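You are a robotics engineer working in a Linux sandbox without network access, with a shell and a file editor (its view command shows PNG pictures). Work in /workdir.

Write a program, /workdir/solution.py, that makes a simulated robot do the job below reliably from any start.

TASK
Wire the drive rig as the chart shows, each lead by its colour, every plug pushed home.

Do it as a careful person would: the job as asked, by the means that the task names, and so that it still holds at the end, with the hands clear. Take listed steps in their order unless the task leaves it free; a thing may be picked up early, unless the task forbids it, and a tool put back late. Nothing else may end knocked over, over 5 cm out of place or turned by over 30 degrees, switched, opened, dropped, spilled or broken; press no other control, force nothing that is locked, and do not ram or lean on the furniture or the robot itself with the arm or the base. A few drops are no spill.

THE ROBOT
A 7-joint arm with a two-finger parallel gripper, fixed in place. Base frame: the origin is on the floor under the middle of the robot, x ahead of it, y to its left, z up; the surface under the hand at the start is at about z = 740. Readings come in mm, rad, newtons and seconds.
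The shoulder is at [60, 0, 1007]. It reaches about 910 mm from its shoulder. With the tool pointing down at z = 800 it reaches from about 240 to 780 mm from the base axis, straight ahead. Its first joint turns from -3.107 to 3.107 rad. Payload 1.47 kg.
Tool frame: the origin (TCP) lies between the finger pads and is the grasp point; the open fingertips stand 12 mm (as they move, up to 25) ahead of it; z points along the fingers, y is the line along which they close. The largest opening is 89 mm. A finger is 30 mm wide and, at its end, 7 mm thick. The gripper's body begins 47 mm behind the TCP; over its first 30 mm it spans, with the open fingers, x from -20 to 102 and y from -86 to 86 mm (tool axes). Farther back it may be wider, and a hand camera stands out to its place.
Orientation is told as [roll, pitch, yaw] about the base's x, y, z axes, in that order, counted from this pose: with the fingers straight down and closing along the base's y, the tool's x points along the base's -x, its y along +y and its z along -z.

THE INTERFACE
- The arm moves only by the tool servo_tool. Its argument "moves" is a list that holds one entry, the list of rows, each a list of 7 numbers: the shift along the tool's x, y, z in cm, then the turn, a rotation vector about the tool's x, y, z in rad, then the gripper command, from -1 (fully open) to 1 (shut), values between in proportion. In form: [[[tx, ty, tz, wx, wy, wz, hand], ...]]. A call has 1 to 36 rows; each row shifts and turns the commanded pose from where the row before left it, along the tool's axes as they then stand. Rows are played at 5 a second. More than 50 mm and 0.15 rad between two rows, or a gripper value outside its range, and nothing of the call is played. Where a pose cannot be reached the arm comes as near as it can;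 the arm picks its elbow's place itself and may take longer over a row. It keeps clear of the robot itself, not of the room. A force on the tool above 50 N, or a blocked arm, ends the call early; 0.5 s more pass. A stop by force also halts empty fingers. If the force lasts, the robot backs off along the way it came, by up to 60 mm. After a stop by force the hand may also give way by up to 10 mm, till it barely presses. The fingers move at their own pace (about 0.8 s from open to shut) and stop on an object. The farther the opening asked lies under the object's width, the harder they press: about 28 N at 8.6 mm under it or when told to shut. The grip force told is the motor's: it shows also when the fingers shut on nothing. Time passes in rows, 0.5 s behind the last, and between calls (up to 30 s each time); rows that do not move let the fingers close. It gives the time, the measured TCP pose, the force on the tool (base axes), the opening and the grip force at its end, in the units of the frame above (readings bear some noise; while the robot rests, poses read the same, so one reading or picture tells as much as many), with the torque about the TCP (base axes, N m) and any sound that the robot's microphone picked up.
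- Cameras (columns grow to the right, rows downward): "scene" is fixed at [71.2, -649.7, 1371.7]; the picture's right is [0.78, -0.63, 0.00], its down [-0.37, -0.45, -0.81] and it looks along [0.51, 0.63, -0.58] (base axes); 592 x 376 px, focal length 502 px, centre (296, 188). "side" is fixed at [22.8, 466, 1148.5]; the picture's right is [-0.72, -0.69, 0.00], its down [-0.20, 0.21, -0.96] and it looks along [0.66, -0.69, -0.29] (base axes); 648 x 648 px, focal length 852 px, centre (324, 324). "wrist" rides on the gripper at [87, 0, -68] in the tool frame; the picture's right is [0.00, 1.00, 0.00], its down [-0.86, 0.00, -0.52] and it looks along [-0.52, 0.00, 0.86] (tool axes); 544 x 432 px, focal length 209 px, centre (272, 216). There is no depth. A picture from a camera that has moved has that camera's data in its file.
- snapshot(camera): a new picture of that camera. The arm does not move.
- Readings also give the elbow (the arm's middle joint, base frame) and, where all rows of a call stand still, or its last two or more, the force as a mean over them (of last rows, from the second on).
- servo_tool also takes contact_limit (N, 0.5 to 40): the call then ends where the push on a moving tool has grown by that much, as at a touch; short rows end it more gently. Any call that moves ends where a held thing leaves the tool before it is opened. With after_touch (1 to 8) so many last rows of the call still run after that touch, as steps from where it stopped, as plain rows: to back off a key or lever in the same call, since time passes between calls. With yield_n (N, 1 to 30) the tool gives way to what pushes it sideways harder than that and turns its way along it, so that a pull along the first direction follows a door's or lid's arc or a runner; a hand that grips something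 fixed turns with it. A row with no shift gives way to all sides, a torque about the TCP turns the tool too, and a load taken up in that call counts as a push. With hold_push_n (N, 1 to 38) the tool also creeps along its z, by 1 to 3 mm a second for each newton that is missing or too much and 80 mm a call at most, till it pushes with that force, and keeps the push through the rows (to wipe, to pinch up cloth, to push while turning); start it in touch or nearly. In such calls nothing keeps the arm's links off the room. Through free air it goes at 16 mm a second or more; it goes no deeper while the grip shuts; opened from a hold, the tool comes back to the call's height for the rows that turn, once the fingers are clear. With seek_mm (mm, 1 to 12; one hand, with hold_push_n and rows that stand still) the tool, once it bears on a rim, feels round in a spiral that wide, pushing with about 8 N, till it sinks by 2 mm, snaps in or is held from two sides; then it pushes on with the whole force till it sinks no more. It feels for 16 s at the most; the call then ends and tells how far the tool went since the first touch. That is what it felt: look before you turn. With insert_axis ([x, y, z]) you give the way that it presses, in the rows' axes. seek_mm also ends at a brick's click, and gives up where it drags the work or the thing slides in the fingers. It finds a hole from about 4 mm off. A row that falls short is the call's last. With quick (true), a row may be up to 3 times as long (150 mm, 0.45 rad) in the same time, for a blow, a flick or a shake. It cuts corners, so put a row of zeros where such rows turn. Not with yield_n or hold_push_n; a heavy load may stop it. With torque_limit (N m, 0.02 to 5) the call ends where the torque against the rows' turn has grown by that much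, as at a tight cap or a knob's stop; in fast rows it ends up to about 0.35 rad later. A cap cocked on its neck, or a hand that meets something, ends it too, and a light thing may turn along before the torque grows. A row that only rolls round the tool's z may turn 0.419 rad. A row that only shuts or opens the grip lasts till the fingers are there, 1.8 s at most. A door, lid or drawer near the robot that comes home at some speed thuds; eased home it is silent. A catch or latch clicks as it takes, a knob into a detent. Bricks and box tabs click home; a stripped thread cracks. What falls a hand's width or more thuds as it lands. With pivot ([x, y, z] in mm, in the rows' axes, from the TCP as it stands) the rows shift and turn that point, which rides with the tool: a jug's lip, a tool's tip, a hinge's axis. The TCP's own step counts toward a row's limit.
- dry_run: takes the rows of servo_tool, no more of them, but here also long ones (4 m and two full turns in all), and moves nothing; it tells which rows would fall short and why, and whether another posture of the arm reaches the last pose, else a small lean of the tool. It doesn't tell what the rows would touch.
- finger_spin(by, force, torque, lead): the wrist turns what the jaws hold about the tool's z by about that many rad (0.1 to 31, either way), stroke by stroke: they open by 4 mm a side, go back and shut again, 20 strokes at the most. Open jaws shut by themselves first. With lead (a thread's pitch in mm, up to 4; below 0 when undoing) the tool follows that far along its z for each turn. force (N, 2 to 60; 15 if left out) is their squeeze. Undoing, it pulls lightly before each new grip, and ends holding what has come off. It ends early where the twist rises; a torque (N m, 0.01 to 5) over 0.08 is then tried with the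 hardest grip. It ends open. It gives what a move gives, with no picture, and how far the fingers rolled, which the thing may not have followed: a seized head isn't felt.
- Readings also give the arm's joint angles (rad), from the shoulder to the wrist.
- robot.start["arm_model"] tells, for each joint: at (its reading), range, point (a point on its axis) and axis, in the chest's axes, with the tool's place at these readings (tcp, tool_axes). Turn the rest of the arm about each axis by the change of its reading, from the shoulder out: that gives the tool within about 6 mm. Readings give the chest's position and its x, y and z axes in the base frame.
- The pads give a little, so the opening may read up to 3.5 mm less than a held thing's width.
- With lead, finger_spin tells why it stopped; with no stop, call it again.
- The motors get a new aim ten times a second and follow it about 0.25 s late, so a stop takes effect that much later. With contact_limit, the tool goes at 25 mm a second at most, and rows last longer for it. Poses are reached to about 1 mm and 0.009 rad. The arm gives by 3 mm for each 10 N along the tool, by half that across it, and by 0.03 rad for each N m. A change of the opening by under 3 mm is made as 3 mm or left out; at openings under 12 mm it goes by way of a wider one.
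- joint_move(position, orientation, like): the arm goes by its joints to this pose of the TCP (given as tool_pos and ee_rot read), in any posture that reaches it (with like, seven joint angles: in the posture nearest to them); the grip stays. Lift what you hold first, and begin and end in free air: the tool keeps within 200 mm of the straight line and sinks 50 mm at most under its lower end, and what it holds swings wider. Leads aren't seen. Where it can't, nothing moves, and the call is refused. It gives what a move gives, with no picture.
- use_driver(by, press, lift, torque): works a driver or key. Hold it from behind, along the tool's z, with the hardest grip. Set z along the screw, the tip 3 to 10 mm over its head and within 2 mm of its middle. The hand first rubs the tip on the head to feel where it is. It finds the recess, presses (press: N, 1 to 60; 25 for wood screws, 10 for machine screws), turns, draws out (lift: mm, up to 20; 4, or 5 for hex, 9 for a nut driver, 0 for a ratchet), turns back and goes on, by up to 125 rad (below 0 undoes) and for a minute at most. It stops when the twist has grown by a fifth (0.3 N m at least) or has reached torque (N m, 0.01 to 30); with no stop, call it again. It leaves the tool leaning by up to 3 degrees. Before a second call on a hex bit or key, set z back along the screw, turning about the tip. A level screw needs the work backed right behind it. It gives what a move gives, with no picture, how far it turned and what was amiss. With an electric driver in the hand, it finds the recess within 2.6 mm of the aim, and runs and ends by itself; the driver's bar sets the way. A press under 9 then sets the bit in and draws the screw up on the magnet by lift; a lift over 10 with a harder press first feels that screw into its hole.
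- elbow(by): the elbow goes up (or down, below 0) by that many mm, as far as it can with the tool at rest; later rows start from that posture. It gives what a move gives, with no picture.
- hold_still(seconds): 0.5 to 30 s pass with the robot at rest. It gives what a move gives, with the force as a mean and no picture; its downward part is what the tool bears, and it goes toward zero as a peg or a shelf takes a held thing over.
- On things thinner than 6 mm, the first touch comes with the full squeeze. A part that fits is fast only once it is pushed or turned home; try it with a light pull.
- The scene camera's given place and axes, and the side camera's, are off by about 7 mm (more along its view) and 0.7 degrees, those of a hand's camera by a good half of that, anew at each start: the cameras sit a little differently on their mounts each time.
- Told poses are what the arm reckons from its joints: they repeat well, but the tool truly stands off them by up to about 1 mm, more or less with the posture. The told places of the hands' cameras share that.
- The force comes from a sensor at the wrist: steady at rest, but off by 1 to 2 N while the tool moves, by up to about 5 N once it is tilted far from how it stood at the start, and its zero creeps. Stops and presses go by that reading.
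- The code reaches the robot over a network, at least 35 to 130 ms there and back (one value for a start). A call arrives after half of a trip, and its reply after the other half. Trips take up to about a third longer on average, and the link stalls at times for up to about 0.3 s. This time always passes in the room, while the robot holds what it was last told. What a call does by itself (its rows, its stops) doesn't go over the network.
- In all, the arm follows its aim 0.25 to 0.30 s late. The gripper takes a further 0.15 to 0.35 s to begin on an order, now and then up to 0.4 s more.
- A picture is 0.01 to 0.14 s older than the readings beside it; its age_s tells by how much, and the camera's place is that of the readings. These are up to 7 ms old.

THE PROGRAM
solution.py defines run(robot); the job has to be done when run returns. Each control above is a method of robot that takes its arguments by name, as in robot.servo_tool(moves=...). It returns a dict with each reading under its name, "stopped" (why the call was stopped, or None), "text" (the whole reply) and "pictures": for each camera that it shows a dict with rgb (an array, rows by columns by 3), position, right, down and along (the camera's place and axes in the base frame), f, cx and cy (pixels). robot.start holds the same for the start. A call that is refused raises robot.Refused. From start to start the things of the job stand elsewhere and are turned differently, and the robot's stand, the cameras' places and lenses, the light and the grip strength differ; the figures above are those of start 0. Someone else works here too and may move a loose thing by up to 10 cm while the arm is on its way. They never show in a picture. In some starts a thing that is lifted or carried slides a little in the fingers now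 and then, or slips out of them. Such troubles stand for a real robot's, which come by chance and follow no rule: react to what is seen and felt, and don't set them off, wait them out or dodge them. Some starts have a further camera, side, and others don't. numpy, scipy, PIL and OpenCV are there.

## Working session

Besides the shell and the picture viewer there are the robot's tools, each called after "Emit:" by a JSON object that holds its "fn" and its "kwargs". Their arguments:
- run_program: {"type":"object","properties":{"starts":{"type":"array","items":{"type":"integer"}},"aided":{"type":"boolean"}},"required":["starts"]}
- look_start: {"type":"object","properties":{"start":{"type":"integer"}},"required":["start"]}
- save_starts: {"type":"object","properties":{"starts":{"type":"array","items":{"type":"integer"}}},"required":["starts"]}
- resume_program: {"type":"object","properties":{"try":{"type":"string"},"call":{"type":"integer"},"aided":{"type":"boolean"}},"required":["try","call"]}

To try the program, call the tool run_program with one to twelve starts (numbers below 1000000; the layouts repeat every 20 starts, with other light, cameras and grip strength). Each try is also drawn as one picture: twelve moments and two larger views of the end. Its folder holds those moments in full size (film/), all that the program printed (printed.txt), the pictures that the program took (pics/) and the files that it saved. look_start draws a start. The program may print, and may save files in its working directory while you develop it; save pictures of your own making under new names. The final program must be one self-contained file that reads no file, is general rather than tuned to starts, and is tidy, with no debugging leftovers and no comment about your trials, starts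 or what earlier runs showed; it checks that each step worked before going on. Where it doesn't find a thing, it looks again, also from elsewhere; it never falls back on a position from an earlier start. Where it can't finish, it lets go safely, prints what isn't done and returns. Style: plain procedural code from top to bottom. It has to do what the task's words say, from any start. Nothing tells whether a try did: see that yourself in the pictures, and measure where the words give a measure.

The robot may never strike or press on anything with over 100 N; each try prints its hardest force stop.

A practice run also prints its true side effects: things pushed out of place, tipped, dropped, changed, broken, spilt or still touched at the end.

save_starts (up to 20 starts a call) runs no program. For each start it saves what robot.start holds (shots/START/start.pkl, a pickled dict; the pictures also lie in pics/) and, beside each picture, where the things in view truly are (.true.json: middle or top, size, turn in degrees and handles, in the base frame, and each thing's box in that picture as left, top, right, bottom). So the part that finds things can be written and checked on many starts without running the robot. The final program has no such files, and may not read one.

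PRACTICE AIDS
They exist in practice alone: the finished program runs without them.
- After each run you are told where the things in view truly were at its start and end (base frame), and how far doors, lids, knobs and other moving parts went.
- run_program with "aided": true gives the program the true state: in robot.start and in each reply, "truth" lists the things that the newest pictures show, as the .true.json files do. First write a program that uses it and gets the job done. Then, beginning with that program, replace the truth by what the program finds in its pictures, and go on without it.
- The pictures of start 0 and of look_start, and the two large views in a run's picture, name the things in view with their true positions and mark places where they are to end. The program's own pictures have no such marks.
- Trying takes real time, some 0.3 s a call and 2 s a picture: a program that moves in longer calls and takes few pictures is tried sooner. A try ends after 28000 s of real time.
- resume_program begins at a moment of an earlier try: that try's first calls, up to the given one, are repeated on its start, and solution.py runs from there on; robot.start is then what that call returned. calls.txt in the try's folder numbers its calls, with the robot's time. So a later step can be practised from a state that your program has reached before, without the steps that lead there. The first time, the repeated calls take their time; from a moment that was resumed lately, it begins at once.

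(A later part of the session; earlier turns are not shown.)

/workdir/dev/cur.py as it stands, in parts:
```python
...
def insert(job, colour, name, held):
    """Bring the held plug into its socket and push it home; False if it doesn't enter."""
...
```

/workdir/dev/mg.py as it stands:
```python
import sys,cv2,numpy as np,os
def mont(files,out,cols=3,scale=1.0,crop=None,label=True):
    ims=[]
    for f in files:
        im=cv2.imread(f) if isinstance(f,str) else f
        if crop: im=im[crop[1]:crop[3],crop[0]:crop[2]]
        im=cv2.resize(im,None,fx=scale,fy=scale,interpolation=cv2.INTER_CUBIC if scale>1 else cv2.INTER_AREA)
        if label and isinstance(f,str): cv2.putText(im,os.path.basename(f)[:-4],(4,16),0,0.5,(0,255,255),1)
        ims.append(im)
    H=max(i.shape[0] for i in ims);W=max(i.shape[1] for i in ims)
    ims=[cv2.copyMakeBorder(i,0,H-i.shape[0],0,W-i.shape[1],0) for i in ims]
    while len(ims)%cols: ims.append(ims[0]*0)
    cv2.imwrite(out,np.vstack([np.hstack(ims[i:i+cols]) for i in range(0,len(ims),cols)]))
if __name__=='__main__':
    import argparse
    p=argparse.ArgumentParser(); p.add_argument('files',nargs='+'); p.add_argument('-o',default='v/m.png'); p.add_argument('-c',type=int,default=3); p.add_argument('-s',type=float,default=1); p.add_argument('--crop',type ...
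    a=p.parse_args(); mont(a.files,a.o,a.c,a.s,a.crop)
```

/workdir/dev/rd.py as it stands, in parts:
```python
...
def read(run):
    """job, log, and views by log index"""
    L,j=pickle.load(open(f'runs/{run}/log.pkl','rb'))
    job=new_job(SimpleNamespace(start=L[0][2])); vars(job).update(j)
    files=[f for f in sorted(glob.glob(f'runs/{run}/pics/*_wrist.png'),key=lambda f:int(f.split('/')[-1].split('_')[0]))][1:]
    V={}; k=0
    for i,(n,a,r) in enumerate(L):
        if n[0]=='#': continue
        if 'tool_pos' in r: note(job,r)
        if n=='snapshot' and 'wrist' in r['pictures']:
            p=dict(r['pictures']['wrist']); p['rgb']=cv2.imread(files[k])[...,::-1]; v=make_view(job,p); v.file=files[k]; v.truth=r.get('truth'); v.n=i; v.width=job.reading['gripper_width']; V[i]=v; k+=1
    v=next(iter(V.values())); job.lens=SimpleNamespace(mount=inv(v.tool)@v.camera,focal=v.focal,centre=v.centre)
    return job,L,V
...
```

Emit:
{"fn": "run_program", "kwargs": {"starts": [164,165,166,167,168,169,170,171,172,173,174,175]}}

```text
start 164: the program ran to its end; ended at 731 s after 335 calls; force stops 0; side effects: none; picture: runs/039_start164/film.png
truly, at the start (base frame, mm): blue rig lead middle [452.0, 50.0, 743.0]; blue plug middle [415.0, -70.0, 747.0], turned 174.0 degrees; blue plug middle [463.0, -74.0, 747.0], turned 174.0 degrees; red rig lead middle [633.0, 120.0, 743.0]; red plug middle [619.0, -3.0, 747.0], turned -175.0 degrees; red plug middle [667.0, 1.0, 747.0], turned -175.0 degrees; green rig lead middle [740.0, -241.0, 743.0]; green plug middle [682.0, -138.0, 747.0], turned 31.0 degrees; green plug middle [723.0, -113.0, 747.0], turned 31.0 degrees; orange rig lead middle [400.0, -338.0, 743.0]; orange plug middle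 [390.0, -213.0, 747.0], turned -6.0 degrees; orange plug middle [437.0, -218.0, 747.0], turned -6.0 degrees
truly, at the end (base frame, mm): blue rig lead middle [435.0, 21.0, 764.0]; blue plug middle [498.0, -133.0, 782.0], turned 90.0 degrees; blue plug middle [497.0, 135.0, 783.0], turned -90.0 degrees; red rig lead middle [464.0, 13.0, 765.0]; red plug middle [496.0, -90.0, 782.0], turned -92.0 degrees; red plug middle [496.0, -4.0, 783.0], turned -90.0 degrees; green rig lead middle [464.0, -314.0, 766.0]; green plug middle [498.0, -217.0, 782.0], turned -90.0 degrees; green plug middle [498.0, -356.0, 782.0], turned -90.0 degrees; orange rig lead middle [426.0, -368.0, 760.0]; orange plug middle [498.0, -259.0, 782.0], turned -90.0 degrees; orange plug middle [498.0, -404.0, 782.0], turned -90.0 degrees
All four leads are plugged in.

start 165: the program ran to its end; ended at 792 s after 386 calls; force stops 0; side effects: none; picture: runs/039_start165/film.png
truly, at the start (base frame, mm): blue rig lead middle [384.0, 42.0, 743.0]; blue plug middle [422.0, -77.0, 747.0], turned -151.0 degrees; blue plug middle [464.0, -53.0, 747.0], turned -151.0 degrees; red rig lead middle [639.0, 39.0, 743.0]; red plug middle [606.0, -80.0, 747.0], turned 175.0 degrees; red plug middle [654.0, -84.0, 747.0], turned 175.0 degrees; green rig lead middle [647.0, -336.0, 743.0]; green plug middle [618.0, -211.0, 747.0], turned -12.0 degrees; green plug middle [665.0, -221.0, 747.0], turned -12.0 degrees; orange rig lead middle [470.0, -351.0, 743.0]; orange plug middle [434.0, -231.0, 747.0], turned 5.0 degrees; orange plug middle [482.0, -226.0, 747.0], turned 5.0 degrees
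truly, at the end (base frame, mm): blue rig lead middle [397.0, 1.0, 762.0]; blue plug middle [498.0, -133.0, 782.0], turned -90.0 degrees; blue plug middle [498.0, 135.0, 782.0], turned -90.0 degrees; red rig lead middle [475.0, 20.0, 771.0]; red plug middle [496.0, -91.0, 782.0], turned -91.0 degrees; red plug middle [496.0, -4.0, 782.0], turned -91.0 degrees; green rig lead middle [388.0, -314.0, 759.0]; green plug middle [498.0, -217.0, 782.0], turned -90.0 degrees; green plug middle [498.0, -356.0, 782.0], turned -90.0 degrees; orange rig lead middle [437.0, -376.0, 762.0]; orange plug middle [498.0, -404.0, 782.0], turned -90.0 degrees; orange plug middle [498.0, -259.0, 782.0], turned -90.0 degrees
All four leads are plugged in.

start 166: the program ran to its end; ended at 696 s after 331 calls; force stops 0; side effects: none; picture: runs/039_start166/film.png
truly, at the start (base frame, mm): blue rig lead middle [373.0, 111.0, 743.0]; blue plug middle [323.0, 6.0, 747.0], turned 151.0 degrees; blue plug middle [365.0, -17.0, 747.0], turned 151.0 degrees; red rig lead middle [564.0, 72.0, 743.0]; red plug middle [555.0, -55.0, 747.0], turned -160.0 degrees; red plug middle [600.0, -39.0, 747.0], turned -160.0 degrees; green rig lead middle [542.0, -295.0, 743.0]; green plug middle [526.0, -168.0, 747.0], turned -26.0 degrees; green plug middle [569.0, -189.0, 747.0], turned -26.0 degrees; orange rig lead middle [346.0, -378.0, 743.0]; orange plug middle [319.0, -256.0, 747.0], turned 1.0 degrees; orange plug middle [367.0, -254.0, 747.0], turned 1.0 degrees; wiring chart middle [766.0, 15.0, 873.0], turned -93.0 degrees
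truly, at the end (base frame, mm): blue rig lead middle [340.0, 65.0, 765.0]; blue plug middle [398.0, -83.0, 782.0], turned -89.0 degrees; blue plug middle [398.0, 185.0, 782.0], turned -90.0 degrees; red rig lead middle [371.0, 69.0, 773.0]; red plug middle [395.0, -41.0, 782.0], turned -92.0 degrees; red plug middle [396.0, 46.0, 783.0], turned -89.0 degrees; green rig lead middle [291.0, -269.0, 761.0]; green plug middle [398.0, -167.0, 782.0], turned -90.0 degrees; green plug middle [398.0, -306.0, 782.0], turned -90.0 degrees; orange rig lead middle [281.0, -287.0, 758.0]; orange plug middle [398.0, -209.0, 782.0], turned -90.0 degrees; orange plug middle [398.0, -354.0, 782.0], turned -91.0 degrees
All four leads are plugged in.

start 167: the program ran to its end; ended at 719 s after 342 calls; force stops 0; side effects: none; picture: runs/039_start167/film.png
truly, at the start (base frame, mm): blue rig lead middle [282.0, -95.0, 743.0]; blue plug middle [291.0, -220.0, 747.0], turned -164.0 degrees; blue plug middle [337.0, -207.0, 747.0], turned -164.0 degrees; red rig lead middle [585.0, -37.0, 743.0]; red plug middle [544.0, -154.0, 747.0], turned 172.0 degrees; red plug middle [592.0, -161.0, 747.0], turned 172.0 degrees; green rig lead middle [588.0, -404.0, 743.0]; green plug middle [524.0, -296.0, 747.0], turned 20.0 degrees; green plug middle [570.0, -280.0, 747.0], turned 20.0 degrees; orange rig lead middle [366.0, -461.0, 743.0]; orange plug middle [331.0, -340.0, 747.0], turned 5.0 degrees; orange plug middle [378.0, -336.0, 747.0], turned 5.0 degrees
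truly, at the end (base frame, mm): blue rig lead middle [298.0, -45.0, 760.0]; blue plug middle [398.0, -183.0, 782.0], turned -91.0 degrees; blue plug middle [398.0, 85.0, 782.0], turned -90.0 degrees; red rig lead middle [374.0, -30.0, 770.0]; red plug middle [396.0, -140.0, 782.0], turned -93.0 degrees; red plug middle [397.0, -54.0, 781.0], turned -90.0 degrees; green rig lead middle [333.0, -379.0, 776.0]; green plug middle [399.0, -267.0, 782.0], turned -90.0 degrees; green plug middle [398.0, -406.0, 782.0], turned -90.0 degrees; orange rig lead middle [284.0, -391.0, 759.0]; orange plug middle [398.0, -309.0, 782.0], turned -90.0 degrees; orange plug middle [398.0, -454.0, 782.0], turned -91.0 degrees
All four leads are plugged in.

start 168: the program ran to its end; ended at 742 s after 353 calls; force stops 0; side effects: none; picture: runs/039_start168/film.png
truly, at the start (base frame, mm): blue rig lead middle [362.0, 32.0, 743.0]; blue plug middle [399.0, -88.0, 747.0], turned -152.0 degrees; blue plug middle [441.0, -66.0, 747.0], turned -152.0 degrees; red rig lead middle [628.0, 197.0, 743.0]; red plug middle [604.0, 73.0, 747.0], turned -168.0 degrees; red plug middle [651.0, 83.0, 747.0], turned -168.0 degrees; green rig lead middle [629.0, -151.0, 743.0]; green plug middle [642.0, -27.0, 747.0], turned -16.0 degrees; green plug middle [688.0, -40.0, 747.0], turned -17.0 degrees; orange rig lead middle [466.0, -308.0, 743.0]; orange plug middle [429.0, -196.0, 747.0], turned 20.0 degrees; orange plug middle [474.0, -180.0, 747.0], turned 20.0 degrees
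truly, at the end (base frame, mm): blue rig lead middle [396.0, 100.0, 762.0]; blue plug middle [498.0, -33.0, 782.0], turned -90.0 degrees; blue plug middle [497.0, 234.0, 782.0], turned -88.0 degrees; red rig lead middle [474.0, 119.0, 771.0]; red plug middle [497.0, 9.0, 782.0], turned -91.0 degrees; red plug middle [497.0, 96.0, 782.0], turned -90.0 degrees; green rig lead middle [486.0, -207.0, 769.0]; green plug middle [497.0, -117.0, 782.0], turned -90.0 degrees; green plug middle [498.0, -256.0, 782.0], turned -89.0 degrees; orange rig lead middle [441.0, -273.0, 764.0]; orange plug middle [498.0, -159.0, 782.0], turned -90.0 degrees; orange plug middle [498.0, -304.0, 782.0], turned -90.0 degrees
All four leads are plugged in.

start 169: the program ran to its end; ended at 639 s after 292 calls; force stops 0; side effects: none; picture: runs/039_start169/film.png
truly, at the start (base frame, mm): blue rig lead middle [283.0, 219.0, 743.0]; blue plug middle [239.0, 101.0, 747.0], turned 170.0 degrees; blue plug middle [286.0, 93.0, 747.0], turned 170.0 degrees; red rig lead middle [528.0, 199.0, 743.0]; red plug middle [500.0, 78.0, 747.0], turned 178.0 degrees; red plug middle [548.0, 77.0, 747.0], turned 178.0 degrees; green rig lead middle [596.0, -172.0, 743.0]; green plug middle [509.0, -82.0, 747.0], turned 33.0 degrees; green plug middle [550.0, -56.0, 747.0], turned 33.0 degrees; orange rig lead middle [231.0, -144.0, 743.0]; orange plug middle [263.0, -23.0, 747.0], turned -26.0 degrees; orange plug middle [306.0, -44.0, 747.0], turned -26.0 degrees; wiring chart middle [732.0, 81.0, 873.0], turned -94.0 degrees
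truly, at the end (base frame, mm): blue rig lead middle [286.0, 168.0, 766.0]; blue plug middle [348.0, 17.0, 782.0], turned -90.0 degrees; blue plug middle [348.0, 285.0, 782.0], turned -89.0 degrees; red rig lead middle [315.0, 162.0, 764.0]; red plug middle [346.0, 60.0, 782.0], turned -93.0 degrees; red plug middle [346.0, 146.0, 781.0], turned -91.0 degrees; green rig lead middle [259.0, -185.0, 777.0]; green plug middle [348.0, -67.0, 782.0], turned -91.0 degrees; green plug middle [348.0, -206.0, 782.0], turned -90.0 degrees; orange rig lead middle [235.0, -200.0, 757.0]; orange plug middle [348.0, -109.0, 782.0], turned -90.0 degrees; orange plug middle [348.0, -254.0, 782.0], turned -91.0 degrees
All four leads are plugged in.

start 170: the program ran to its end; ended at 798 s after 362 calls; force stops 0; side effects: none; picture: runs/039_start170/film.png
truly, at the start (base frame, mm): blue rig lead middle [321.0, 129.0, 738.0]; blue plug middle [374.0, 16.0, 747.0], turned -143.0 degrees; blue plug middle [413.0, 45.0, 747.0], turned -143.0 degrees; red rig lead middle [691.0, 211.0, 743.0]; red plug middle [640.0, 99.0, 747.0], turned 167.0 degrees; red plug middle [687.0, 88.0, 747.0], turned 167.0 degrees; green rig lead middle [675.0, -200.0, 743.0]; green plug middle [661.0, -72.0, 747.0], turned -16.0 degrees; green plug middle [707.0, -85.0, 747.0], turned -16.0 degrees; orange rig lead middle [398.0, -196.0, 743.0]; orange plug middle [405.0, -71.0, 747.0], turned -14.0 degrees; orange plug middle [452.0, -83.0, 747.0], turned -14.0 degrees
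truly, at the end (base frame, mm): blue rig lead middle [397.0, 101.0, 762.0]; blue plug middle [498.0, -33.0, 782.0], turned -90.0 degrees; blue plug middle [498.0, 235.0, 782.0], turned -89.0 degrees; red rig lead middle [463.0, 110.0, 768.0]; red plug middle [497.0, 9.0, 782.0], turned -91.0 degrees; red plug middle [496.0, 96.0, 782.0], turned -90.0 degrees; green rig lead middle [467.0, -216.0, 765.0]; green plug middle [498.0, -117.0, 782.0], turned -91.0 degrees; green plug middle [498.0, -256.0, 782.0], turned -90.0 degrees; orange rig lead middle [429.0, -254.0, 758.0]; orange plug middle [498.0, -159.0, 782.0], turned -90.0 degrees; orange plug middle [498.0, -304.0, 782.0], turned -90.0 degrees
All four leads are plugged in.

start 171: the program ran to its end; ended at 783 s after 383 calls; force stops 0; side effects: none; picture: runs/039_start171/film.png
truly, at the start (base frame, mm): blue rig lead middle [300.0, 21.0, 743.0]; blue plug middle [221.0, -77.0, 747.0], turned 152.0 degrees; blue plug middle [264.0, -99.0, 747.0], turned 152.0 degrees; red rig lead middle [492.0, 56.0, 743.0]; red plug middle [486.0, -68.0, 747.0], turned -171.0 degrees; red plug middle [534.0, -61.0, 747.0], turned -171.0 degrees; green rig lead middle [515.0, -277.0, 743.0]; green plug middle [501.0, -149.0, 747.0], turned -17.0 degrees; green plug middle [547.0, -163.0, 747.0], turned -17.0 degrees; orange rig lead middle [214.0, -347.0, 743.0]; orange plug middle [232.0, -223.0, 747.0], turned -19.0 degrees; orange plug middle [277.0, -238.0, 747.0], turned -19.0 degrees; wiring chart middle [710.0, -66.0, 873.0], turned -84.0 degrees
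truly, at the end (base frame, mm): blue rig lead middle [293.0, 27.0, 763.0]; blue plug middle [348.0, -133.0, 782.0], turned 90.0 degrees; blue plug middle [348.0, 135.0, 782.0], turned -90.0 degrees; red rig lead middle [307.0, 18.0, 757.0]; red plug middle [347.0, -90.0, 782.0], turned -92.0 degrees; red plug middle [347.0, -4.0, 782.0], turned -91.0 degrees; green rig lead middle [341.0, -305.0, 771.0]; green plug middle [348.0, -217.0, 782.0], turned -90.0 degrees; green plug middle [348.0, -356.0, 782.0], turned -90.0 degrees; orange rig lead middle [235.0, -348.0, 758.0]; orange plug middle [348.0, -259.0, 782.0], turned -89.0 degrees; orange plug middle [348.0, -404.0, 782.0], turned -90.0 degrees
All four leads are plugged in.

start 172: the program ran to its end; ended at 748 s after 349 calls; force stops 0; side effects: none; picture: runs/039_start172/film.png
truly, at the start (base frame, mm): blue rig lead middle [331.0, 131.0, 743.0]; blue plug middle [323.0, 6.0, 747.0], turned -173.0 degrees; blue plug middle [371.0, 12.0, 747.0], turned -173.0 degrees; red rig lead middle [610.0, 139.0, 743.0]; red plug middle [555.0, 28.0, 747.0], turned 165.0 degrees; red plug middle [601.0, 15.0, 747.0], turned 165.0 degrees; green rig lead middle [592.0, -246.0, 743.0]; green plug middle [521.0, -142.0, 747.0], turned 23.0 degrees; green plug middle [565.0, -123.0, 747.0], turned 23.0 degrees; orange rig lead middle [308.0, -242.0, 743.0]; orange plug middle [288.0, -118.0, 747.0], turned -2.0 degrees; orange plug middle [336.0, -119.0, 747.0], turned -2.0 degrees
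truly, at the end (base frame, mm): blue rig lead middle [343.0, 70.0, 764.0]; blue plug middle [398.0, -83.0, 782.0], turned -90.0 degrees; blue plug middle [398.0, 185.0, 782.0], turned -90.0 degrees; red rig lead middle [364.0, 61.0, 767.0]; red plug middle [396.0, -40.0, 782.0], turned -92.0 degrees; red plug middle [397.0, 46.0, 782.0], turned -89.0 degrees; green rig lead middle [304.0, -279.0, 778.0]; green plug middle [398.0, -167.0, 782.0], turned -90.0 degrees; green plug middle [398.0, -306.0, 782.0], turned -90.0 degrees; orange rig lead middle [331.0, -305.0, 761.0]; orange plug middle [398.0, -209.0, 782.0], turned -90.0 degrees; orange plug middle [398.0, -354.0, 782.0], turned -90.0 degrees
All four leads are plugged in.

start 173: the program ran to its end; ended at 804 s after 385 calls; force stops 0; side effects: none; picture: runs/039_start173/film.png
truly, at the start (base frame, mm): blue rig lead middle [331.0, 112.0, 743.0]; blue plug middle [287.0, 11.0, 747.0], turned 146.0 degrees; blue plug middle [327.0, -16.0, 747.0], turned 146.0 degrees; red rig lead middle [469.0, 140.0, 743.0]; red plug middle [472.0, 16.0, 747.0], turned -167.0 degrees; red plug middle [518.0, 27.0, 747.0], turned -167.0 degrees; green rig lead middle [526.0, -344.0, 743.0]; green plug middle [488.0, -221.0, 747.0], turned -5.0 degrees; green plug middle [536.0, -226.0, 747.0], turned -5.0 degrees; orange rig lead middle [283.0, -285.0, 743.0]; orange plug middle [217.0, -178.0, 747.0], turned 20.0 degrees; orange plug middle [262.0, -161.0, 747.0], turned 20.0 degrees; wiring chart middle [713.0, -154.0, 873.0], turned -93.0 degrees
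truly, at the end (base frame, mm): blue rig lead middle [289.0, 62.0, 766.0]; blue plug middle [348.0, -83.0, 783.0], turned -90.0 degrees; blue plug middle [348.0, 185.0, 782.0], turned -89.0 degrees; red rig lead middle [324.0, 70.0, 771.0]; red plug middle [346.0, -40.0, 782.0], turned -93.0 degrees; red plug middle [347.0, 46.0, 782.0], turned -90.0 degrees; green rig lead middle [235.0, -258.0, 758.0]; green plug middle [348.0, -167.0, 782.0], turned -90.0 degrees; green plug middle [348.0, -306.0, 782.0], turned -90.0 degrees; orange rig lead middle [300.0, -318.0, 761.0]; orange plug middle [348.0, -209.0, 782.0], turned -90.0 degrees; orange plug middle [348.0, -354.0, 782.0], turned -90.0 degrees; wiring chart middle [713.0, -154.0, 873.0], turned -93.0 degrees
All four leads are plugged in.

start 174: the program ran to its end; ended at 756 s after 343 calls; force stops 0; side effects: none; picture: runs/039_start174/film.png
truly, at the start (base frame, mm): blue rig lead middle [292.0, -32.0, 743.0]; blue plug middle [277.0, -156.0, 747.0], turned -176.0 degrees; blue plug middle [325.0, -153.0, 747.0], turned -176.0 degrees; red rig lead middle [583.0, -7.0, 743.0]; red plug middle [550.0, -126.0, 747.0], turned 176.0 degrees; red plug middle [598.0, -130.0, 747.0], turned 176.0 degrees; green rig lead middle [642.0, -421.0, 743.0]; green plug middle [559.0, -326.0, 747.0], turned 30.0 degrees; green plug middle [601.0, -302.0, 747.0], turned 30.0 degrees; orange rig lead middle [361.0, -382.0, 743.0]; orange plug middle [307.0, -269.0, 747.0], turned 15.0 degrees; orange plug middle [354.0, -257.0, 747.0], turned 15.0 degrees
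truly, at the end (base frame, mm): blue rig lead middle [308.0, 16.0, 770.0]; blue plug middle [399.0, -133.0, 782.0], turned 90.0 degrees; blue plug middle [399.0, 135.0, 782.0], turned -90.0 degrees; red rig lead middle [319.0, 14.0, 775.0]; red plug middle [396.0, -91.0, 782.0], turned -89.0 degrees; red plug middle [396.0, -3.0, 782.0], turned -93.0 degrees; green rig lead middle [307.0, -338.0, 774.0]; green plug middle [398.0, -217.0, 782.0], turned -90.0 degrees; green plug middle [398.0, -356.0, 781.0], turned -90.0 degrees; orange rig lead middle [351.0, -370.0, 763.0]; orange plug middle [398.0, -259.0, 782.0], turned -90.0 degrees; orange plug middle [398.0, -404.0, 782.0], turned -91.0 degrees
All four leads are plugged in.

start 175: the program ran to its end; ended at 938 s after 420 calls; force stops 0; side effects: none; picture: runs/039_start175/film.png
truly, at the start (base frame, mm): blue rig lead middle [371.0, 135.0, 743.0]; blue plug middle [354.0, 11.0, 747.0], turned -177.0 degrees; blue plug middle [402.0, 14.0, 747.0], turned -177.0 degrees; red rig lead middle [584.0, 142.0, 743.0]; red plug middle [558.0, 21.0, 747.0], turned 179.0 degrees; red plug middle [606.0, 20.0, 747.0], turned 179.0 degrees; green rig lead middle [601.0, -194.0, 743.0]; green plug middle [562.0, -75.0, 747.0], turned 8.0 degrees; green plug middle [609.0, -69.0, 747.0], turned 7.0 degrees; orange rig lead middle [370.0, -226.0, 743.0]; orange plug middle [375.0, -101.0, 747.0], turned -13.0 degrees; orange plug middle [421.0, -112.0, 747.0], turned -13.0 degrees
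truly, at the end (base frame, mm): blue rig lead middle [392.0, 171.0, 762.0]; blue plug middle [448.0, 17.0, 782.0], turned 88.0 degrees; blue plug middle [449.0, 285.0, 782.0], turned -90.0 degrees; red rig lead middle [363.0, 162.0, 775.0]; red plug middle [445.0, 59.0, 783.0], turned -91.0 degrees; red plug middle [446.0, 146.0, 783.0], turned -91.0 degrees; green rig lead middle [357.0, -179.0, 777.0]; green plug middle [448.0, -67.0, 782.0], turned -90.0 degrees; green plug middle [448.0, -206.0, 782.0], turned -90.0 degrees; orange rig lead middle [453.0, -168.0, 773.0]; orange plug middle [447.0, -109.0, 782.0], turned 90.0 degrees; orange plug middle [448.0, -254.0, 782.0], turned -91.0 degrees
All four leads are plugged in.
```

```bash
cd /workdir && ls runs/039_start175/film; python3 - <<'EOF'
import cv2,glob,sys
sys.path.insert(0,'dev')
from mg import mont
fs=[sorted(glob.glob(f'runs/039_start{s}/film/*'))[-1] for s in range(164,176)]
print(fs[0], cv2.imread(fs[0]).shape)
EOF
```

```text
00_0s.png
01_47s.png
02_77s.png
03_122s.png
04_162s.png
05_228s.png
06_284s.png
07_398s.png
08_509s.png
09_701s.png
10_820s.png
11_938s.png
runs/039_start164/film/11_731s.png (400, 640, 3)
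```

View /workdir/runs/039_start175/film.png

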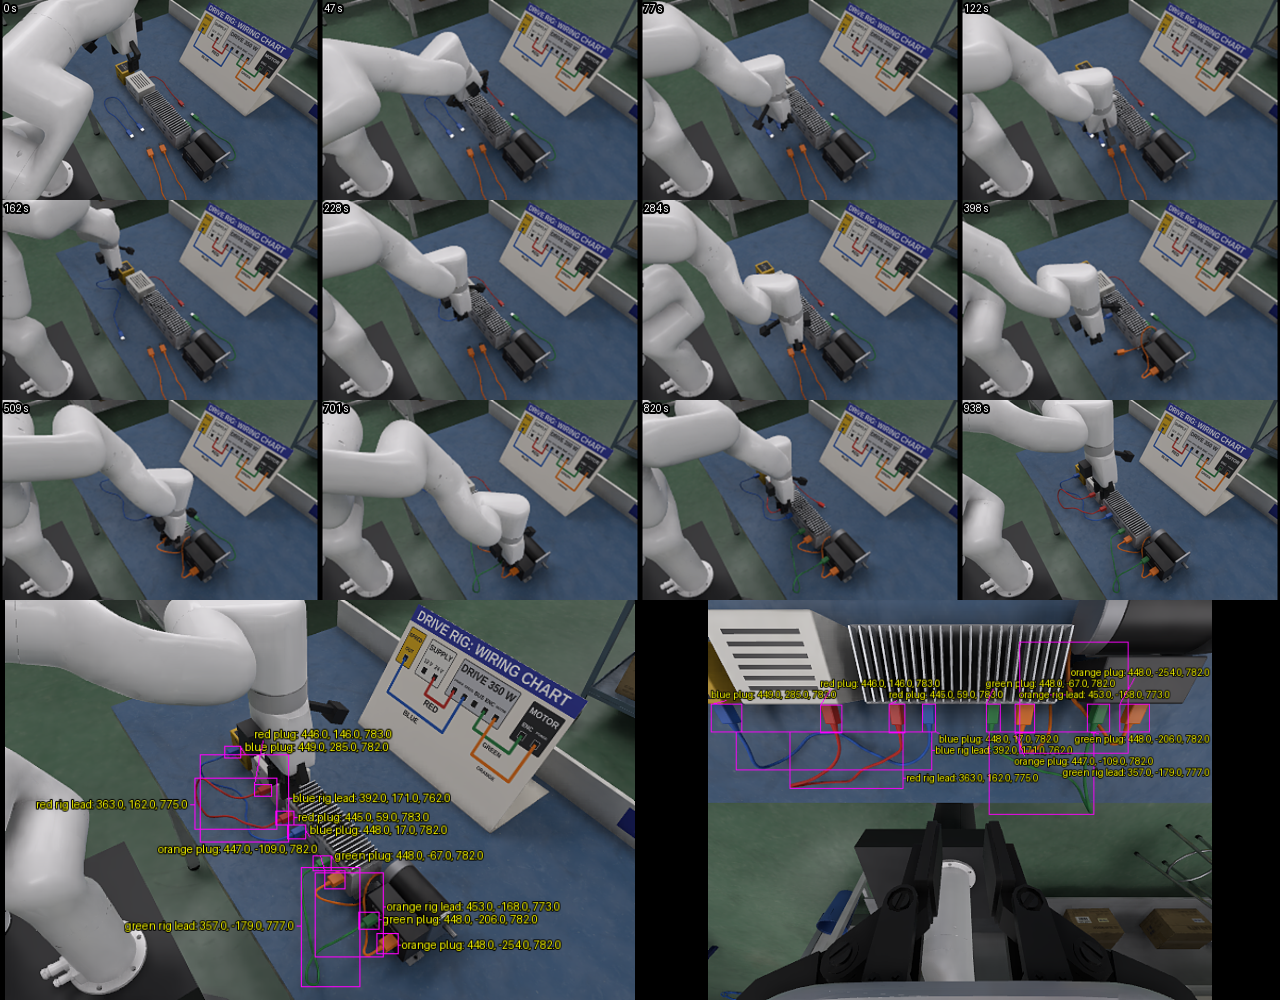

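Emit:
{"fn": "run_program", "kwargs": {"starts": [176,177,178,179,180,181,182,183,191,195,198,202]}}

```text
start 176: the program ran to its end; ended at 840 s after 366 calls; force stops 0; side effects: none; picture: runs/040_start176/film.png
truly, at the start (base frame, mm): blue rig lead middle [334.0, 58.0, 743.0]; blue plug middle [284.0, -50.0, 747.0], turned 155.0 degrees; blue plug middle [328.0, -70.0, 747.0], turned 155.0 degrees; red rig lead middle [534.0, 103.0, 743.0]; red plug middle [518.0, -23.0, 747.0], turned -164.0 degrees; red plug middle [564.0, -10.0, 747.0], turned -164.0 degrees; green rig lead middle [599.0, -279.0, 743.0]; green plug middle [564.0, -159.0, 747.0], turned 5.0 degrees; green plug middle [612.0, -154.0, 747.0], turned 5.0 degrees; orange rig lead middle [264.0, -278.0, 743.0]; orange plug middle [267.0, -153.0, 747.0], turned -12.0 degrees; orange plug middle [313.0, -163.0, 747.0], turned -12.0 degrees
truly, at the end (base frame, mm): blue rig lead middle [347.0, 66.0, 764.0]; blue plug middle [398.0, -83.0, 782.0], turned -90.0 degrees; blue plug middle [398.0, 185.0, 781.0], turned -90.0 degrees; red rig lead middle [372.0, 68.0, 768.0]; red plug middle [397.0, -40.0, 782.0], turned -92.0 degrees; red plug middle [396.0, 46.0, 781.0], turned -90.0 degrees; green rig lead middle [287.0, -237.0, 764.0]; green plug middle [398.0, -167.0, 782.0], turned -91.0 degrees; green plug middle [398.0, -306.0, 782.0], turned -90.0 degrees; orange rig lead middle [307.0, -310.0, 760.0]; orange plug middle [398.0, -209.0, 782.0], turned -90.0 degrees; orange plug middle [398.0, -354.0, 782.0], turned -90.0 degrees
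All four leads are plugged in.

start 177: the program ran to its end; ended at 648 s after 303 calls; force stops 0; side effects: none; picture: runs/040_start177/film.png
truly, at the start (base frame, mm): blue rig lead middle [343.0, 167.0, 742.0]; blue plug middle [378.0, 47.0, 747.0], turned -153.0 degrees; blue plug middle [420.0, 69.0, 747.0], turned -153.0 degrees; red rig lead middle [634.0, 237.0, 743.0]; red plug middle [640.0, 113.0, 747.0], turned -166.0 degrees; red plug middle [686.0, 125.0, 747.0], turned -166.0 degrees; green rig lead middle [732.0, -146.0, 743.0]; green plug middle [650.0, -52.0, 747.0], turned 30.0 degrees; green plug middle [691.0, -28.0, 747.0], turned 30.0 degrees; orange rig lead middle [415.0, -189.0, 743.0]; orange plug middle [368.0, -73.0, 747.0], turned 11.0 degrees; orange plug middle [416.0, -64.0, 747.0], turned 11.0 degrees
truly, at the end (base frame, mm): blue rig lead middle [397.0, 152.0, 762.0]; blue plug middle [498.0, 17.0, 782.0], turned -91.0 degrees; blue plug middle [499.0, 285.0, 782.0], turned -90.0 degrees; red rig lead middle [473.0, 169.0, 771.0]; red plug middle [497.0, 59.0, 782.0], turned -91.0 degrees; red plug middle [496.0, 146.0, 783.0], turned -90.0 degrees; green rig lead middle [427.0, -180.0, 769.0]; green plug middle [498.0, -67.0, 782.0], turned -90.0 degrees; green plug middle [498.0, -206.0, 783.0], turned -92.0 degrees; orange rig lead middle [439.0, -221.0, 761.0]; orange plug middle [498.0, -110.0, 782.0], turned -89.0 degrees; orange plug middle [497.0, -253.0, 782.0], turned -92.0 degrees
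All four leads are plugged in.

start 178: the program ran to its end; ended at 686 s after 347 calls; force stops 0; side effects: none; picture: runs/040_start178/film.png
truly, at the start (base frame, mm): blue rig lead middle [307.0, -39.0, 743.0]; blue plug middle [345.0, -159.0, 747.0], turned -151.0 degrees; blue plug middle [387.0, -136.0, 747.0], turned -151.0 degrees; red rig lead middle [685.0, -40.0, 743.0]; red plug middle [616.0, -133.0, 747.0], turned 141.0 degrees; red plug middle [653.0, -163.0, 747.0], turned 141.0 degrees; green rig lead middle [619.0, -371.0, 743.0]; green plug middle [607.0, -243.0, 747.0], turned -18.0 degrees; green plug middle [653.0, -258.0, 747.0], turned -18.0 degrees; orange rig lead middle [333.0, -412.0, 743.0]; orange plug middle [333.0, -287.0, 747.0], turned -11.0 degrees; orange plug middle [381.0, -297.0, 747.0], turned -11.0 degrees; wiring chart middle [831.0, -90.0, 873.0], turned -86.0 degrees
truly, at the end (base frame, mm): blue rig lead middle [346.0, -48.0, 762.0]; blue plug middle [447.0, -183.0, 783.0], turned -91.0 degrees; blue plug middle [448.0, 85.0, 782.0], turned -89.0 degrees; red rig lead middle [408.0, -40.0, 763.0]; red plug middle [446.0, -141.0, 782.0], turned -92.0 degrees; red plug middle [447.0, -54.0, 782.0], turned -91.0 degrees; green rig lead middle [372.0, -381.0, 768.0]; green plug middle [448.0, -267.0, 782.0], turned -90.0 degrees; green plug middle [448.0, -406.0, 782.0], turned -90.0 degrees; orange rig lead middle [334.0, -390.0, 759.0]; orange plug middle [448.0, -309.0, 782.0], turned -90.0 degrees; orange plug middle [447.0, -454.0, 782.0], turned -90.0 degrees
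All four leads are plugged in.

start 179: the program ran to its end; ended at 1014 s after 465 calls; force stops 0; side effects: none; picture: runs/040_start179/film.png
truly, at the start (base frame, mm): blue rig lead middle [449.0, -77.0, 743.0]; blue plug middle [403.0, -194.0, 747.0], turned 170.0 degrees; blue plug middle [450.0, -202.0, 747.0], turned 169.0 degrees; red rig lead middle [645.0, -48.0, 743.0]; red plug middle [648.0, -175.0, 747.0], turned -155.0 degrees; red plug middle [691.0, -155.0, 747.0], turned -155.0 degrees; green rig lead middle [672.0, -366.0, 743.0]; green plug middle [628.0, -248.0, 747.0], turned 9.0 degrees; green plug middle [675.0, -240.0, 747.0], turned 9.0 degrees; orange rig lead middle [407.0, -444.0, 743.0]; orange plug middle [414.0, -319.0, 747.0], turned -14.0 degrees; orange plug middle [461.0, -330.0, 747.0], turned -14.0 degrees; wiring chart middle [869.0, -94.0, 873.0], turned -97.0 degrees
truly, at the end (base frame, mm): blue rig lead middle [433.0, -59.0, 771.0]; blue plug middle [498.0, 84.0, 782.0], turned 92.0 degrees; blue plug middle [498.0, -183.0, 782.0], turned -90.0 degrees; red rig lead middle [424.0, -36.0, 776.0]; red plug middle [496.0, -140.0, 782.0], turned -92.0 degrees; red plug middle [496.0, -55.0, 783.0], turned 134.0 degrees; green rig lead middle [436.0, -381.0, 776.0]; green plug middle [498.0, -267.0, 782.0], turned -90.0 degrees; green plug middle [498.0, -406.0, 782.0], turned -90.0 degrees; orange rig lead middle [382.0, -388.0, 759.0]; orange plug middle [498.0, -309.0, 782.0], turned -90.0 degrees; orange plug middle [498.0, -454.0, 782.0], turned -91.0 degrees
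All four leads are plugged in.

start 180: the program ran to its end; ended at 743 s after 365 calls; force stops 0; side effects: none; picture: runs/040_start180/film.png
truly, at the start (base frame, mm): blue rig lead middle [461.0, 9.0, 743.0]; blue plug middle [466.0, -117.0, 747.0], turned -167.0 degrees; blue plug middle [512.0, -106.0, 747.0], turned -167.0 degrees; red rig lead middle [733.0, 15.0, 743.0]; red plug middle [678.0, -95.0, 747.0], turned 165.0 degrees; red plug middle [724.0, -108.0, 747.0], turned 165.0 degrees; green rig lead middle [710.0, -355.0, 743.0]; green plug middle [728.0, -227.0, 747.0], turned -34.0 degrees; green plug middle [768.0, -254.0, 747.0], turned -34.0 degrees; orange rig lead middle [504.0, -376.0, 743.0]; orange plug middle [460.0, -266.0, 747.0], turned 23.0 degrees; orange plug middle [505.0, -247.0, 747.0], turned 23.0 degrees
truly, at the end (base frame, mm): blue rig lead middle [490.0, 18.0, 764.0]; blue plug middle [548.0, -133.0, 782.0], turned -90.0 degrees; blue plug middle [548.0, 135.0, 782.0], turned -90.0 degrees; red rig lead middle [434.0, -23.0, 760.0]; red plug middle [546.0, -91.0, 782.0], turned -91.0 degrees; red plug middle [546.0, -4.0, 783.0], turned -92.0 degrees; green rig lead middle [479.0, -333.0, 769.0]; green plug middle [548.0, -217.0, 782.0], turned -90.0 degrees; green plug middle [548.0, -355.0, 782.0], turned -93.0 degrees; orange rig lead middle [499.0, -367.0, 763.0]; orange plug middle [548.0, -259.0, 782.0], turned -90.0 degrees; orange plug middle [548.0, -404.0, 782.0], turned -90.0 degrees
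All four leads are plugged in.

start 181: the program ran to its end; ended at 643 s after 306 calls; force stops 0; side effects: none; picture: runs/040_start181/film.png
truly, at the start (base frame, mm): blue rig lead middle [338.0, 99.0, 743.0]; blue plug middle [335.0, -26.0, 747.0], turned -170.0 degrees; blue plug middle [382.0, -18.0, 747.0], turned -170.0 degrees; red rig lead middle [615.0, 165.0, 743.0]; red plug middle [591.0, 43.0, 747.0], turned 180.0 degrees; red plug middle [639.0, 43.0, 747.0], turned 180.0 degrees; green rig lead middle [627.0, -185.0, 743.0]; green plug middle [589.0, -65.0, 747.0], turned 7.0 degrees; green plug middle [637.0, -59.0, 747.0], turned 7.0 degrees; orange rig lead middle [301.0, -266.0, 743.0]; orange plug middle [324.0, -143.0, 747.0], turned -22.0 degrees; orange plug middle [368.0, -161.0, 747.0], turned -22.0 degrees; wiring chart middle [822.0, -201.0, 873.0], turned -85.0 degrees
truly, at the end (base frame, mm): blue rig lead middle [353.0, 61.0, 771.0]; blue plug middle [448.0, -83.0, 783.0], turned 89.0 degrees; blue plug middle [449.0, 185.0, 782.0], turned -90.0 degrees; red rig lead middle [412.0, 60.0, 768.0]; red plug middle [447.0, -41.0, 782.0], turned -91.0 degrees; red plug middle [446.0, 46.0, 783.0], turned -90.0 degrees; green rig lead middle [427.0, -263.0, 768.0]; green plug middle [448.0, -167.0, 782.0], turned -91.0 degrees; green plug middle [448.0, -306.0, 782.0], turned -92.0 degrees; orange rig lead middle [331.0, -285.0, 757.0]; orange plug middle [448.0, -209.0, 782.0], turned -89.0 degrees; orange plug middle [448.0, -354.0, 782.0], turned -90.0 degrees
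All four leads are plugged in.

start 182: the program ran to its end; ended at 1051 s after 441 calls; force stops 0; side effects: none; picture: runs/040_start182/film.png
truly, at the start (base frame, mm): blue rig lead middle [315.0, 202.0, 743.0]; blue plug middle [282.0, 81.0, 747.0], turned 176.0 degrees; blue plug middle [330.0, 78.0, 747.0], turned 176.0 degrees; red rig lead middle [514.0, 158.0, 743.0]; red plug middle [460.0, 47.0, 747.0], turned 165.0 degrees; red plug middle [507.0, 34.0, 747.0], turned 165.0 degrees; green rig lead middle [557.0, -226.0, 743.0]; green plug middle [470.0, -136.0, 747.0], turned 33.0 degrees; green plug middle [510.0, -110.0, 747.0], turned 33.0 degrees; orange rig lead middle [247.0, -162.0, 743.0]; orange plug middle [242.0, -37.0, 747.0], turned -9.0 degrees; orange plug middle [290.0, -45.0, 747.0], turned -9.0 degrees
truly, at the end (base frame, mm): blue rig lead middle [291.0, 166.0, 767.0]; blue plug middle [348.0, 16.0, 783.0], turned -89.0 degrees; blue plug middle [348.0, 284.0, 783.0], turned -88.0 degrees; red rig lead middle [265.0, 164.0, 774.0]; red plug middle [346.0, 59.0, 783.0], turned -91.0 degrees; red plug middle [346.0, 146.0, 783.0], turned -91.0 degrees; green rig lead middle [246.0, -165.0, 778.0]; green plug middle [348.0, -205.0, 782.0], turned 88.0 degrees; green plug middle [348.0, -68.0, 782.0], turned -88.0 degrees; orange rig lead middle [272.0, -210.0, 761.0]; orange plug middle [348.0, -109.0, 782.0], turned -90.0 degrees; orange plug middle [348.0, -254.0, 782.0], turned -90.0 degrees; wiring chart middle [711.0, -103.0, 873.0], turned -88.0 degrees
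All four leads are plugged in.

start 183: the program ran to its end; ended at 714 s after 325 calls; force stops 0; side effects: none; picture: runs/040_start183/film.png
truly, at the start (base frame, mm): blue rig lead middle [439.0, 153.0, 743.0]; blue plug middle [376.0, 45.0, 747.0], turned 161.0 degrees; blue plug middle [422.0, 29.0, 747.0], turned 161.0 degrees; red rig lead middle [719.0, 172.0, 743.0]; red plug middle [649.0, 70.0, 747.0], turned 157.0 degrees; red plug middle [693.0, 51.0, 747.0], turned 157.0 degrees; green rig lead middle [679.0, -250.0, 743.0]; green plug middle [661.0, -122.0, 747.0], turned -14.0 degrees; green plug middle [708.0, -134.0, 747.0], turned -14.0 degrees; orange rig lead middle [453.0, -191.0, 743.0]; orange plug middle [386.0, -94.0, 747.0], turned 37.0 degrees; orange plug middle [424.0, -66.0, 747.0], turned 37.0 degrees
truly, at the end (base frame, mm): blue rig lead middle [424.0, 147.0, 767.0]; blue plug middle [498.0, 17.0, 782.0], turned 90.0 degrees; blue plug middle [498.0, 285.0, 782.0], turned -89.0 degrees; red rig lead middle [473.0, 169.0, 770.0]; red plug middle [497.0, 59.0, 782.0], turned -91.0 degrees; red plug middle [497.0, 146.0, 783.0], turned -90.0 degrees; green rig lead middle [386.0, -162.0, 759.0]; green plug middle [498.0, -67.0, 782.0], turned -90.0 degrees; green plug middle [498.0, -206.0, 782.0], turned -90.0 degrees; orange rig lead middle [449.0, -215.0, 763.0]; orange plug middle [498.0, -109.0, 782.0], turned -90.0 degrees; orange plug middle [498.0, -254.0, 782.0], turned -90.0 degrees; wiring chart middle [853.0, -13.0, 873.0], turned -94.0 degrees
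All four leads are plugged in.

start 191: the program ran to its end; ended at 1881 s after 1073 calls; force stops 0; side effects: none; picture: runs/040_start191/film.png
truly, at the start (base frame, mm): blue rig lead middle [300.0, 21.0, 743.0]; blue plug middle [221.0, -77.0, 747.0], turned 152.0 degrees; blue plug middle [264.0, -99.0, 747.0], turned 152.0 degrees; red rig lead middle [492.0, 56.0, 743.0]; red plug middle [486.0, -68.0, 747.0], turned -171.0 degrees; red plug middle [534.0, -61.0, 747.0], turned -171.0 degrees; green rig lead middle [515.0, -277.0, 743.0]; green plug middle [501.0, -149.0, 747.0], turned -17.0 degrees; green plug middle [547.0, -163.0, 747.0], turned -17.0 degrees; orange rig lead middle [214.0, -347.0, 743.0]; orange plug middle [232.0, -223.0, 747.0], turned -19.0 degrees; orange plug middle [277.0, -238.0, 747.0], turned -19.0 degrees
truly, at the end (base frame, mm): blue rig lead middle [280.0, 24.0, 766.0]; blue plug middle [348.0, -133.0, 782.0], turned 89.0 degrees; blue plug middle [348.0, 134.0, 782.0], turned -89.0 degrees; red rig lead middle [323.0, 19.0, 770.0]; red plug middle [347.0, -91.0, 782.0], turned -91.0 degrees; red plug middle [346.0, -5.0, 782.0], turned -88.0 degrees; green rig lead middle [285.0, -333.0, 776.0]; green plug middle [348.0, -217.0, 782.0], turned -90.0 degrees; green plug middle [348.0, -356.0, 782.0], turned -90.0 degrees; orange rig lead middle [235.0, -346.0, 758.0]; orange plug middle [348.0, -259.0, 782.0], turned -90.0 degrees; orange plug middle [348.0, -404.0, 782.0], turned -90.0 degrees
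All four leads are plugged in.

start 195: the program ran to its end; ended at 822 s after 389 calls; force stops 0; side effects: none; picture: runs/040_start195/film.png
truly, at the start (base frame, mm): blue rig lead middle [371.0, 135.0, 743.0]; blue plug middle [354.0, 11.0, 747.0], turned -177.0 degrees; blue plug middle [402.0, 14.0, 747.0], turned -177.0 degrees; red rig lead middle [584.0, 142.0, 743.0]; red plug middle [558.0, 21.0, 747.0], turned 179.0 degrees; red plug middle [606.0, 20.0, 747.0], turned 179.0 degrees; green rig lead middle [601.0, -194.0, 743.0]; green plug middle [562.0, -75.0, 747.0], turned 8.0 degrees; green plug middle [609.0, -69.0, 747.0], turned 7.0 degrees; orange rig lead middle [370.0, -226.0, 743.0]; orange plug middle [375.0, -101.0, 747.0], turned -13.0 degrees; orange plug middle [421.0, -112.0, 747.0], turned -13.0 degrees
truly, at the end (base frame, mm): blue rig lead middle [367.0, 147.0, 766.0]; blue plug middle [448.0, 17.0, 782.0], turned -90.0 degrees; blue plug middle [449.0, 285.0, 782.0], turned -90.0 degrees; red rig lead middle [365.0, 163.0, 773.0]; red plug middle [447.0, 59.0, 782.0], turned -91.0 degrees; red plug middle [447.0, 146.0, 782.0], turned -90.0 degrees; green rig lead middle [331.0, -140.0, 758.0]; green plug middle [448.0, -67.0, 782.0], turned -90.0 degrees; green plug middle [448.0, -206.0, 782.0], turned -91.0 degrees; orange rig lead middle [338.0, -199.0, 775.0]; orange plug middle [448.0, -109.0, 782.0], turned 90.0 degrees; orange plug middle [448.0, -254.0, 782.0], turned -91.0 degrees
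All four leads are plugged in.

start 198: the program ran to its end; ended at 709 s after 348 calls; force stops 1, the hardest at 50 N; side effects: none; picture: runs/040_start198/film.png
truly, at the start (base frame, mm): blue rig lead middle [307.0, -39.0, 743.0]; blue plug middle [345.0, -159.0, 747.0], turned -151.0 degrees; blue plug middle [387.0, -136.0, 747.0], turned -151.0 degrees; red rig lead middle [685.0, -40.0, 743.0]; red plug middle [616.0, -133.0, 747.0], turned 141.0 degrees; red plug middle [653.0, -163.0, 747.0], turned 141.0 degrees; green rig lead middle [619.0, -371.0, 743.0]; green plug middle [607.0, -243.0, 747.0], turned -18.0 degrees; green plug middle [653.0, -258.0, 747.0], turned -18.0 degrees; orange rig lead middle [333.0, -412.0, 743.0]; orange plug middle [333.0, -287.0, 747.0], turned -11.0 degrees; orange plug middle [381.0, -297.0, 747.0], turned -11.0 degrees
truly, at the end (base frame, mm): blue rig lead middle [347.0, -50.0, 761.0]; blue plug middle [448.0, -183.0, 782.0], turned -90.0 degrees; blue plug middle [448.0, 85.0, 782.0], turned -90.0 degrees; red rig lead middle [399.0, -41.0, 769.0]; red plug middle [447.0, -141.0, 782.0], turned -91.0 degrees; red plug middle [447.0, -54.0, 783.0], turned -90.0 degrees; green rig lead middle [332.0, -328.0, 773.0]; green plug middle [448.0, -267.0, 782.0], turned -91.0 degrees; green plug middle [448.0, -406.0, 782.0], turned 89.0 degrees; orange rig lead middle [334.0, -389.0, 761.0]; orange plug middle [448.0, -309.0, 782.0], turned -90.0 degrees; orange plug middle [448.0, -454.0, 782.0], turned -90.0 degrees
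All four leads are plugged in.

start 202: the program ran to its end; ended at 913 s after 387 calls; force stops 1, the hardest at 50 N; side effects: none; picture: runs/040_start202/film.png
truly, at the start (base frame, mm): blue rig lead middle [315.0, 202.0, 743.0]; blue plug middle [282.0, 81.0, 747.0], turned 176.0 degrees; blue plug middle [330.0, 78.0, 747.0], turned 176.0 degrees; red rig lead middle [514.0, 158.0, 743.0]; red plug middle [460.0, 47.0, 747.0], turned 165.0 degrees; red plug middle [507.0, 34.0, 747.0], turned 165.0 degrees; green rig lead middle [557.0, -226.0, 743.0]; green plug middle [470.0, -136.0, 747.0], turned 33.0 degrees; green plug middle [510.0, -110.0, 747.0], turned 33.0 degrees; orange rig lead middle [247.0, -162.0, 743.0]; orange plug middle [242.0, -37.0, 747.0], turned -9.0 degrees; orange plug middle [290.0, -45.0, 747.0], turned -9.0 degrees; wiring chart middle [711.0, -103.0, 873.0], turned -88.0 degrees
truly, at the end (base frame, mm): blue rig lead middle [292.0, 167.0, 766.0]; blue plug middle [348.0, 17.0, 782.0], turned -90.0 degrees; blue plug middle [348.0, 285.0, 782.0], turned -90.0 degrees; red rig lead middle [261.0, 162.0, 772.0]; red plug middle [347.0, 59.0, 782.0], turned -90.0 degrees; red plug middle [347.0, 146.0, 783.0], turned -90.0 degrees; green rig lead middle [239.0, -158.0, 774.0]; green plug middle [348.0, -206.0, 782.0], turned 90.0 degrees; green plug middle [348.0, -67.0, 782.0], turned -90.0 degrees; orange rig lead middle [270.0, -211.0, 764.0]; orange plug middle [348.0, -109.0, 782.0], turned -90.0 degrees; orange plug middle [348.0, -254.0, 783.0], turned -90.0 degrees; wiring chart middle [711.0, -103.0, 873.0], turned -88.0 degrees
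All four leads are plugged in.
```

```bash
cd /workdir && for s in 191 198 202; do echo == $s; grep -vE '^[0-9]+ [0-9.]+ s [a-z_]+$' runs/040_start$s/calls.txt | head; cat runs/040_start$s/printed.txt; done; cd runs/040_start191/pics; ls | grep -c wrist.png;  python3 ../../../dev/mg.py $(ls | grep 'wrist.png' | sed 's/_wrist.png//' | sort -n | awk 'NR%3==0 && $1>30 {printf "%03d_wrist.png ", $1}') -c 12 -s 0.3 -o /workdir/v/m.png
```

```text
== 191
All four leads are plugged in.
== 198
All four leads are plugged in.
== 202
All four leads are plugged in.
194
```

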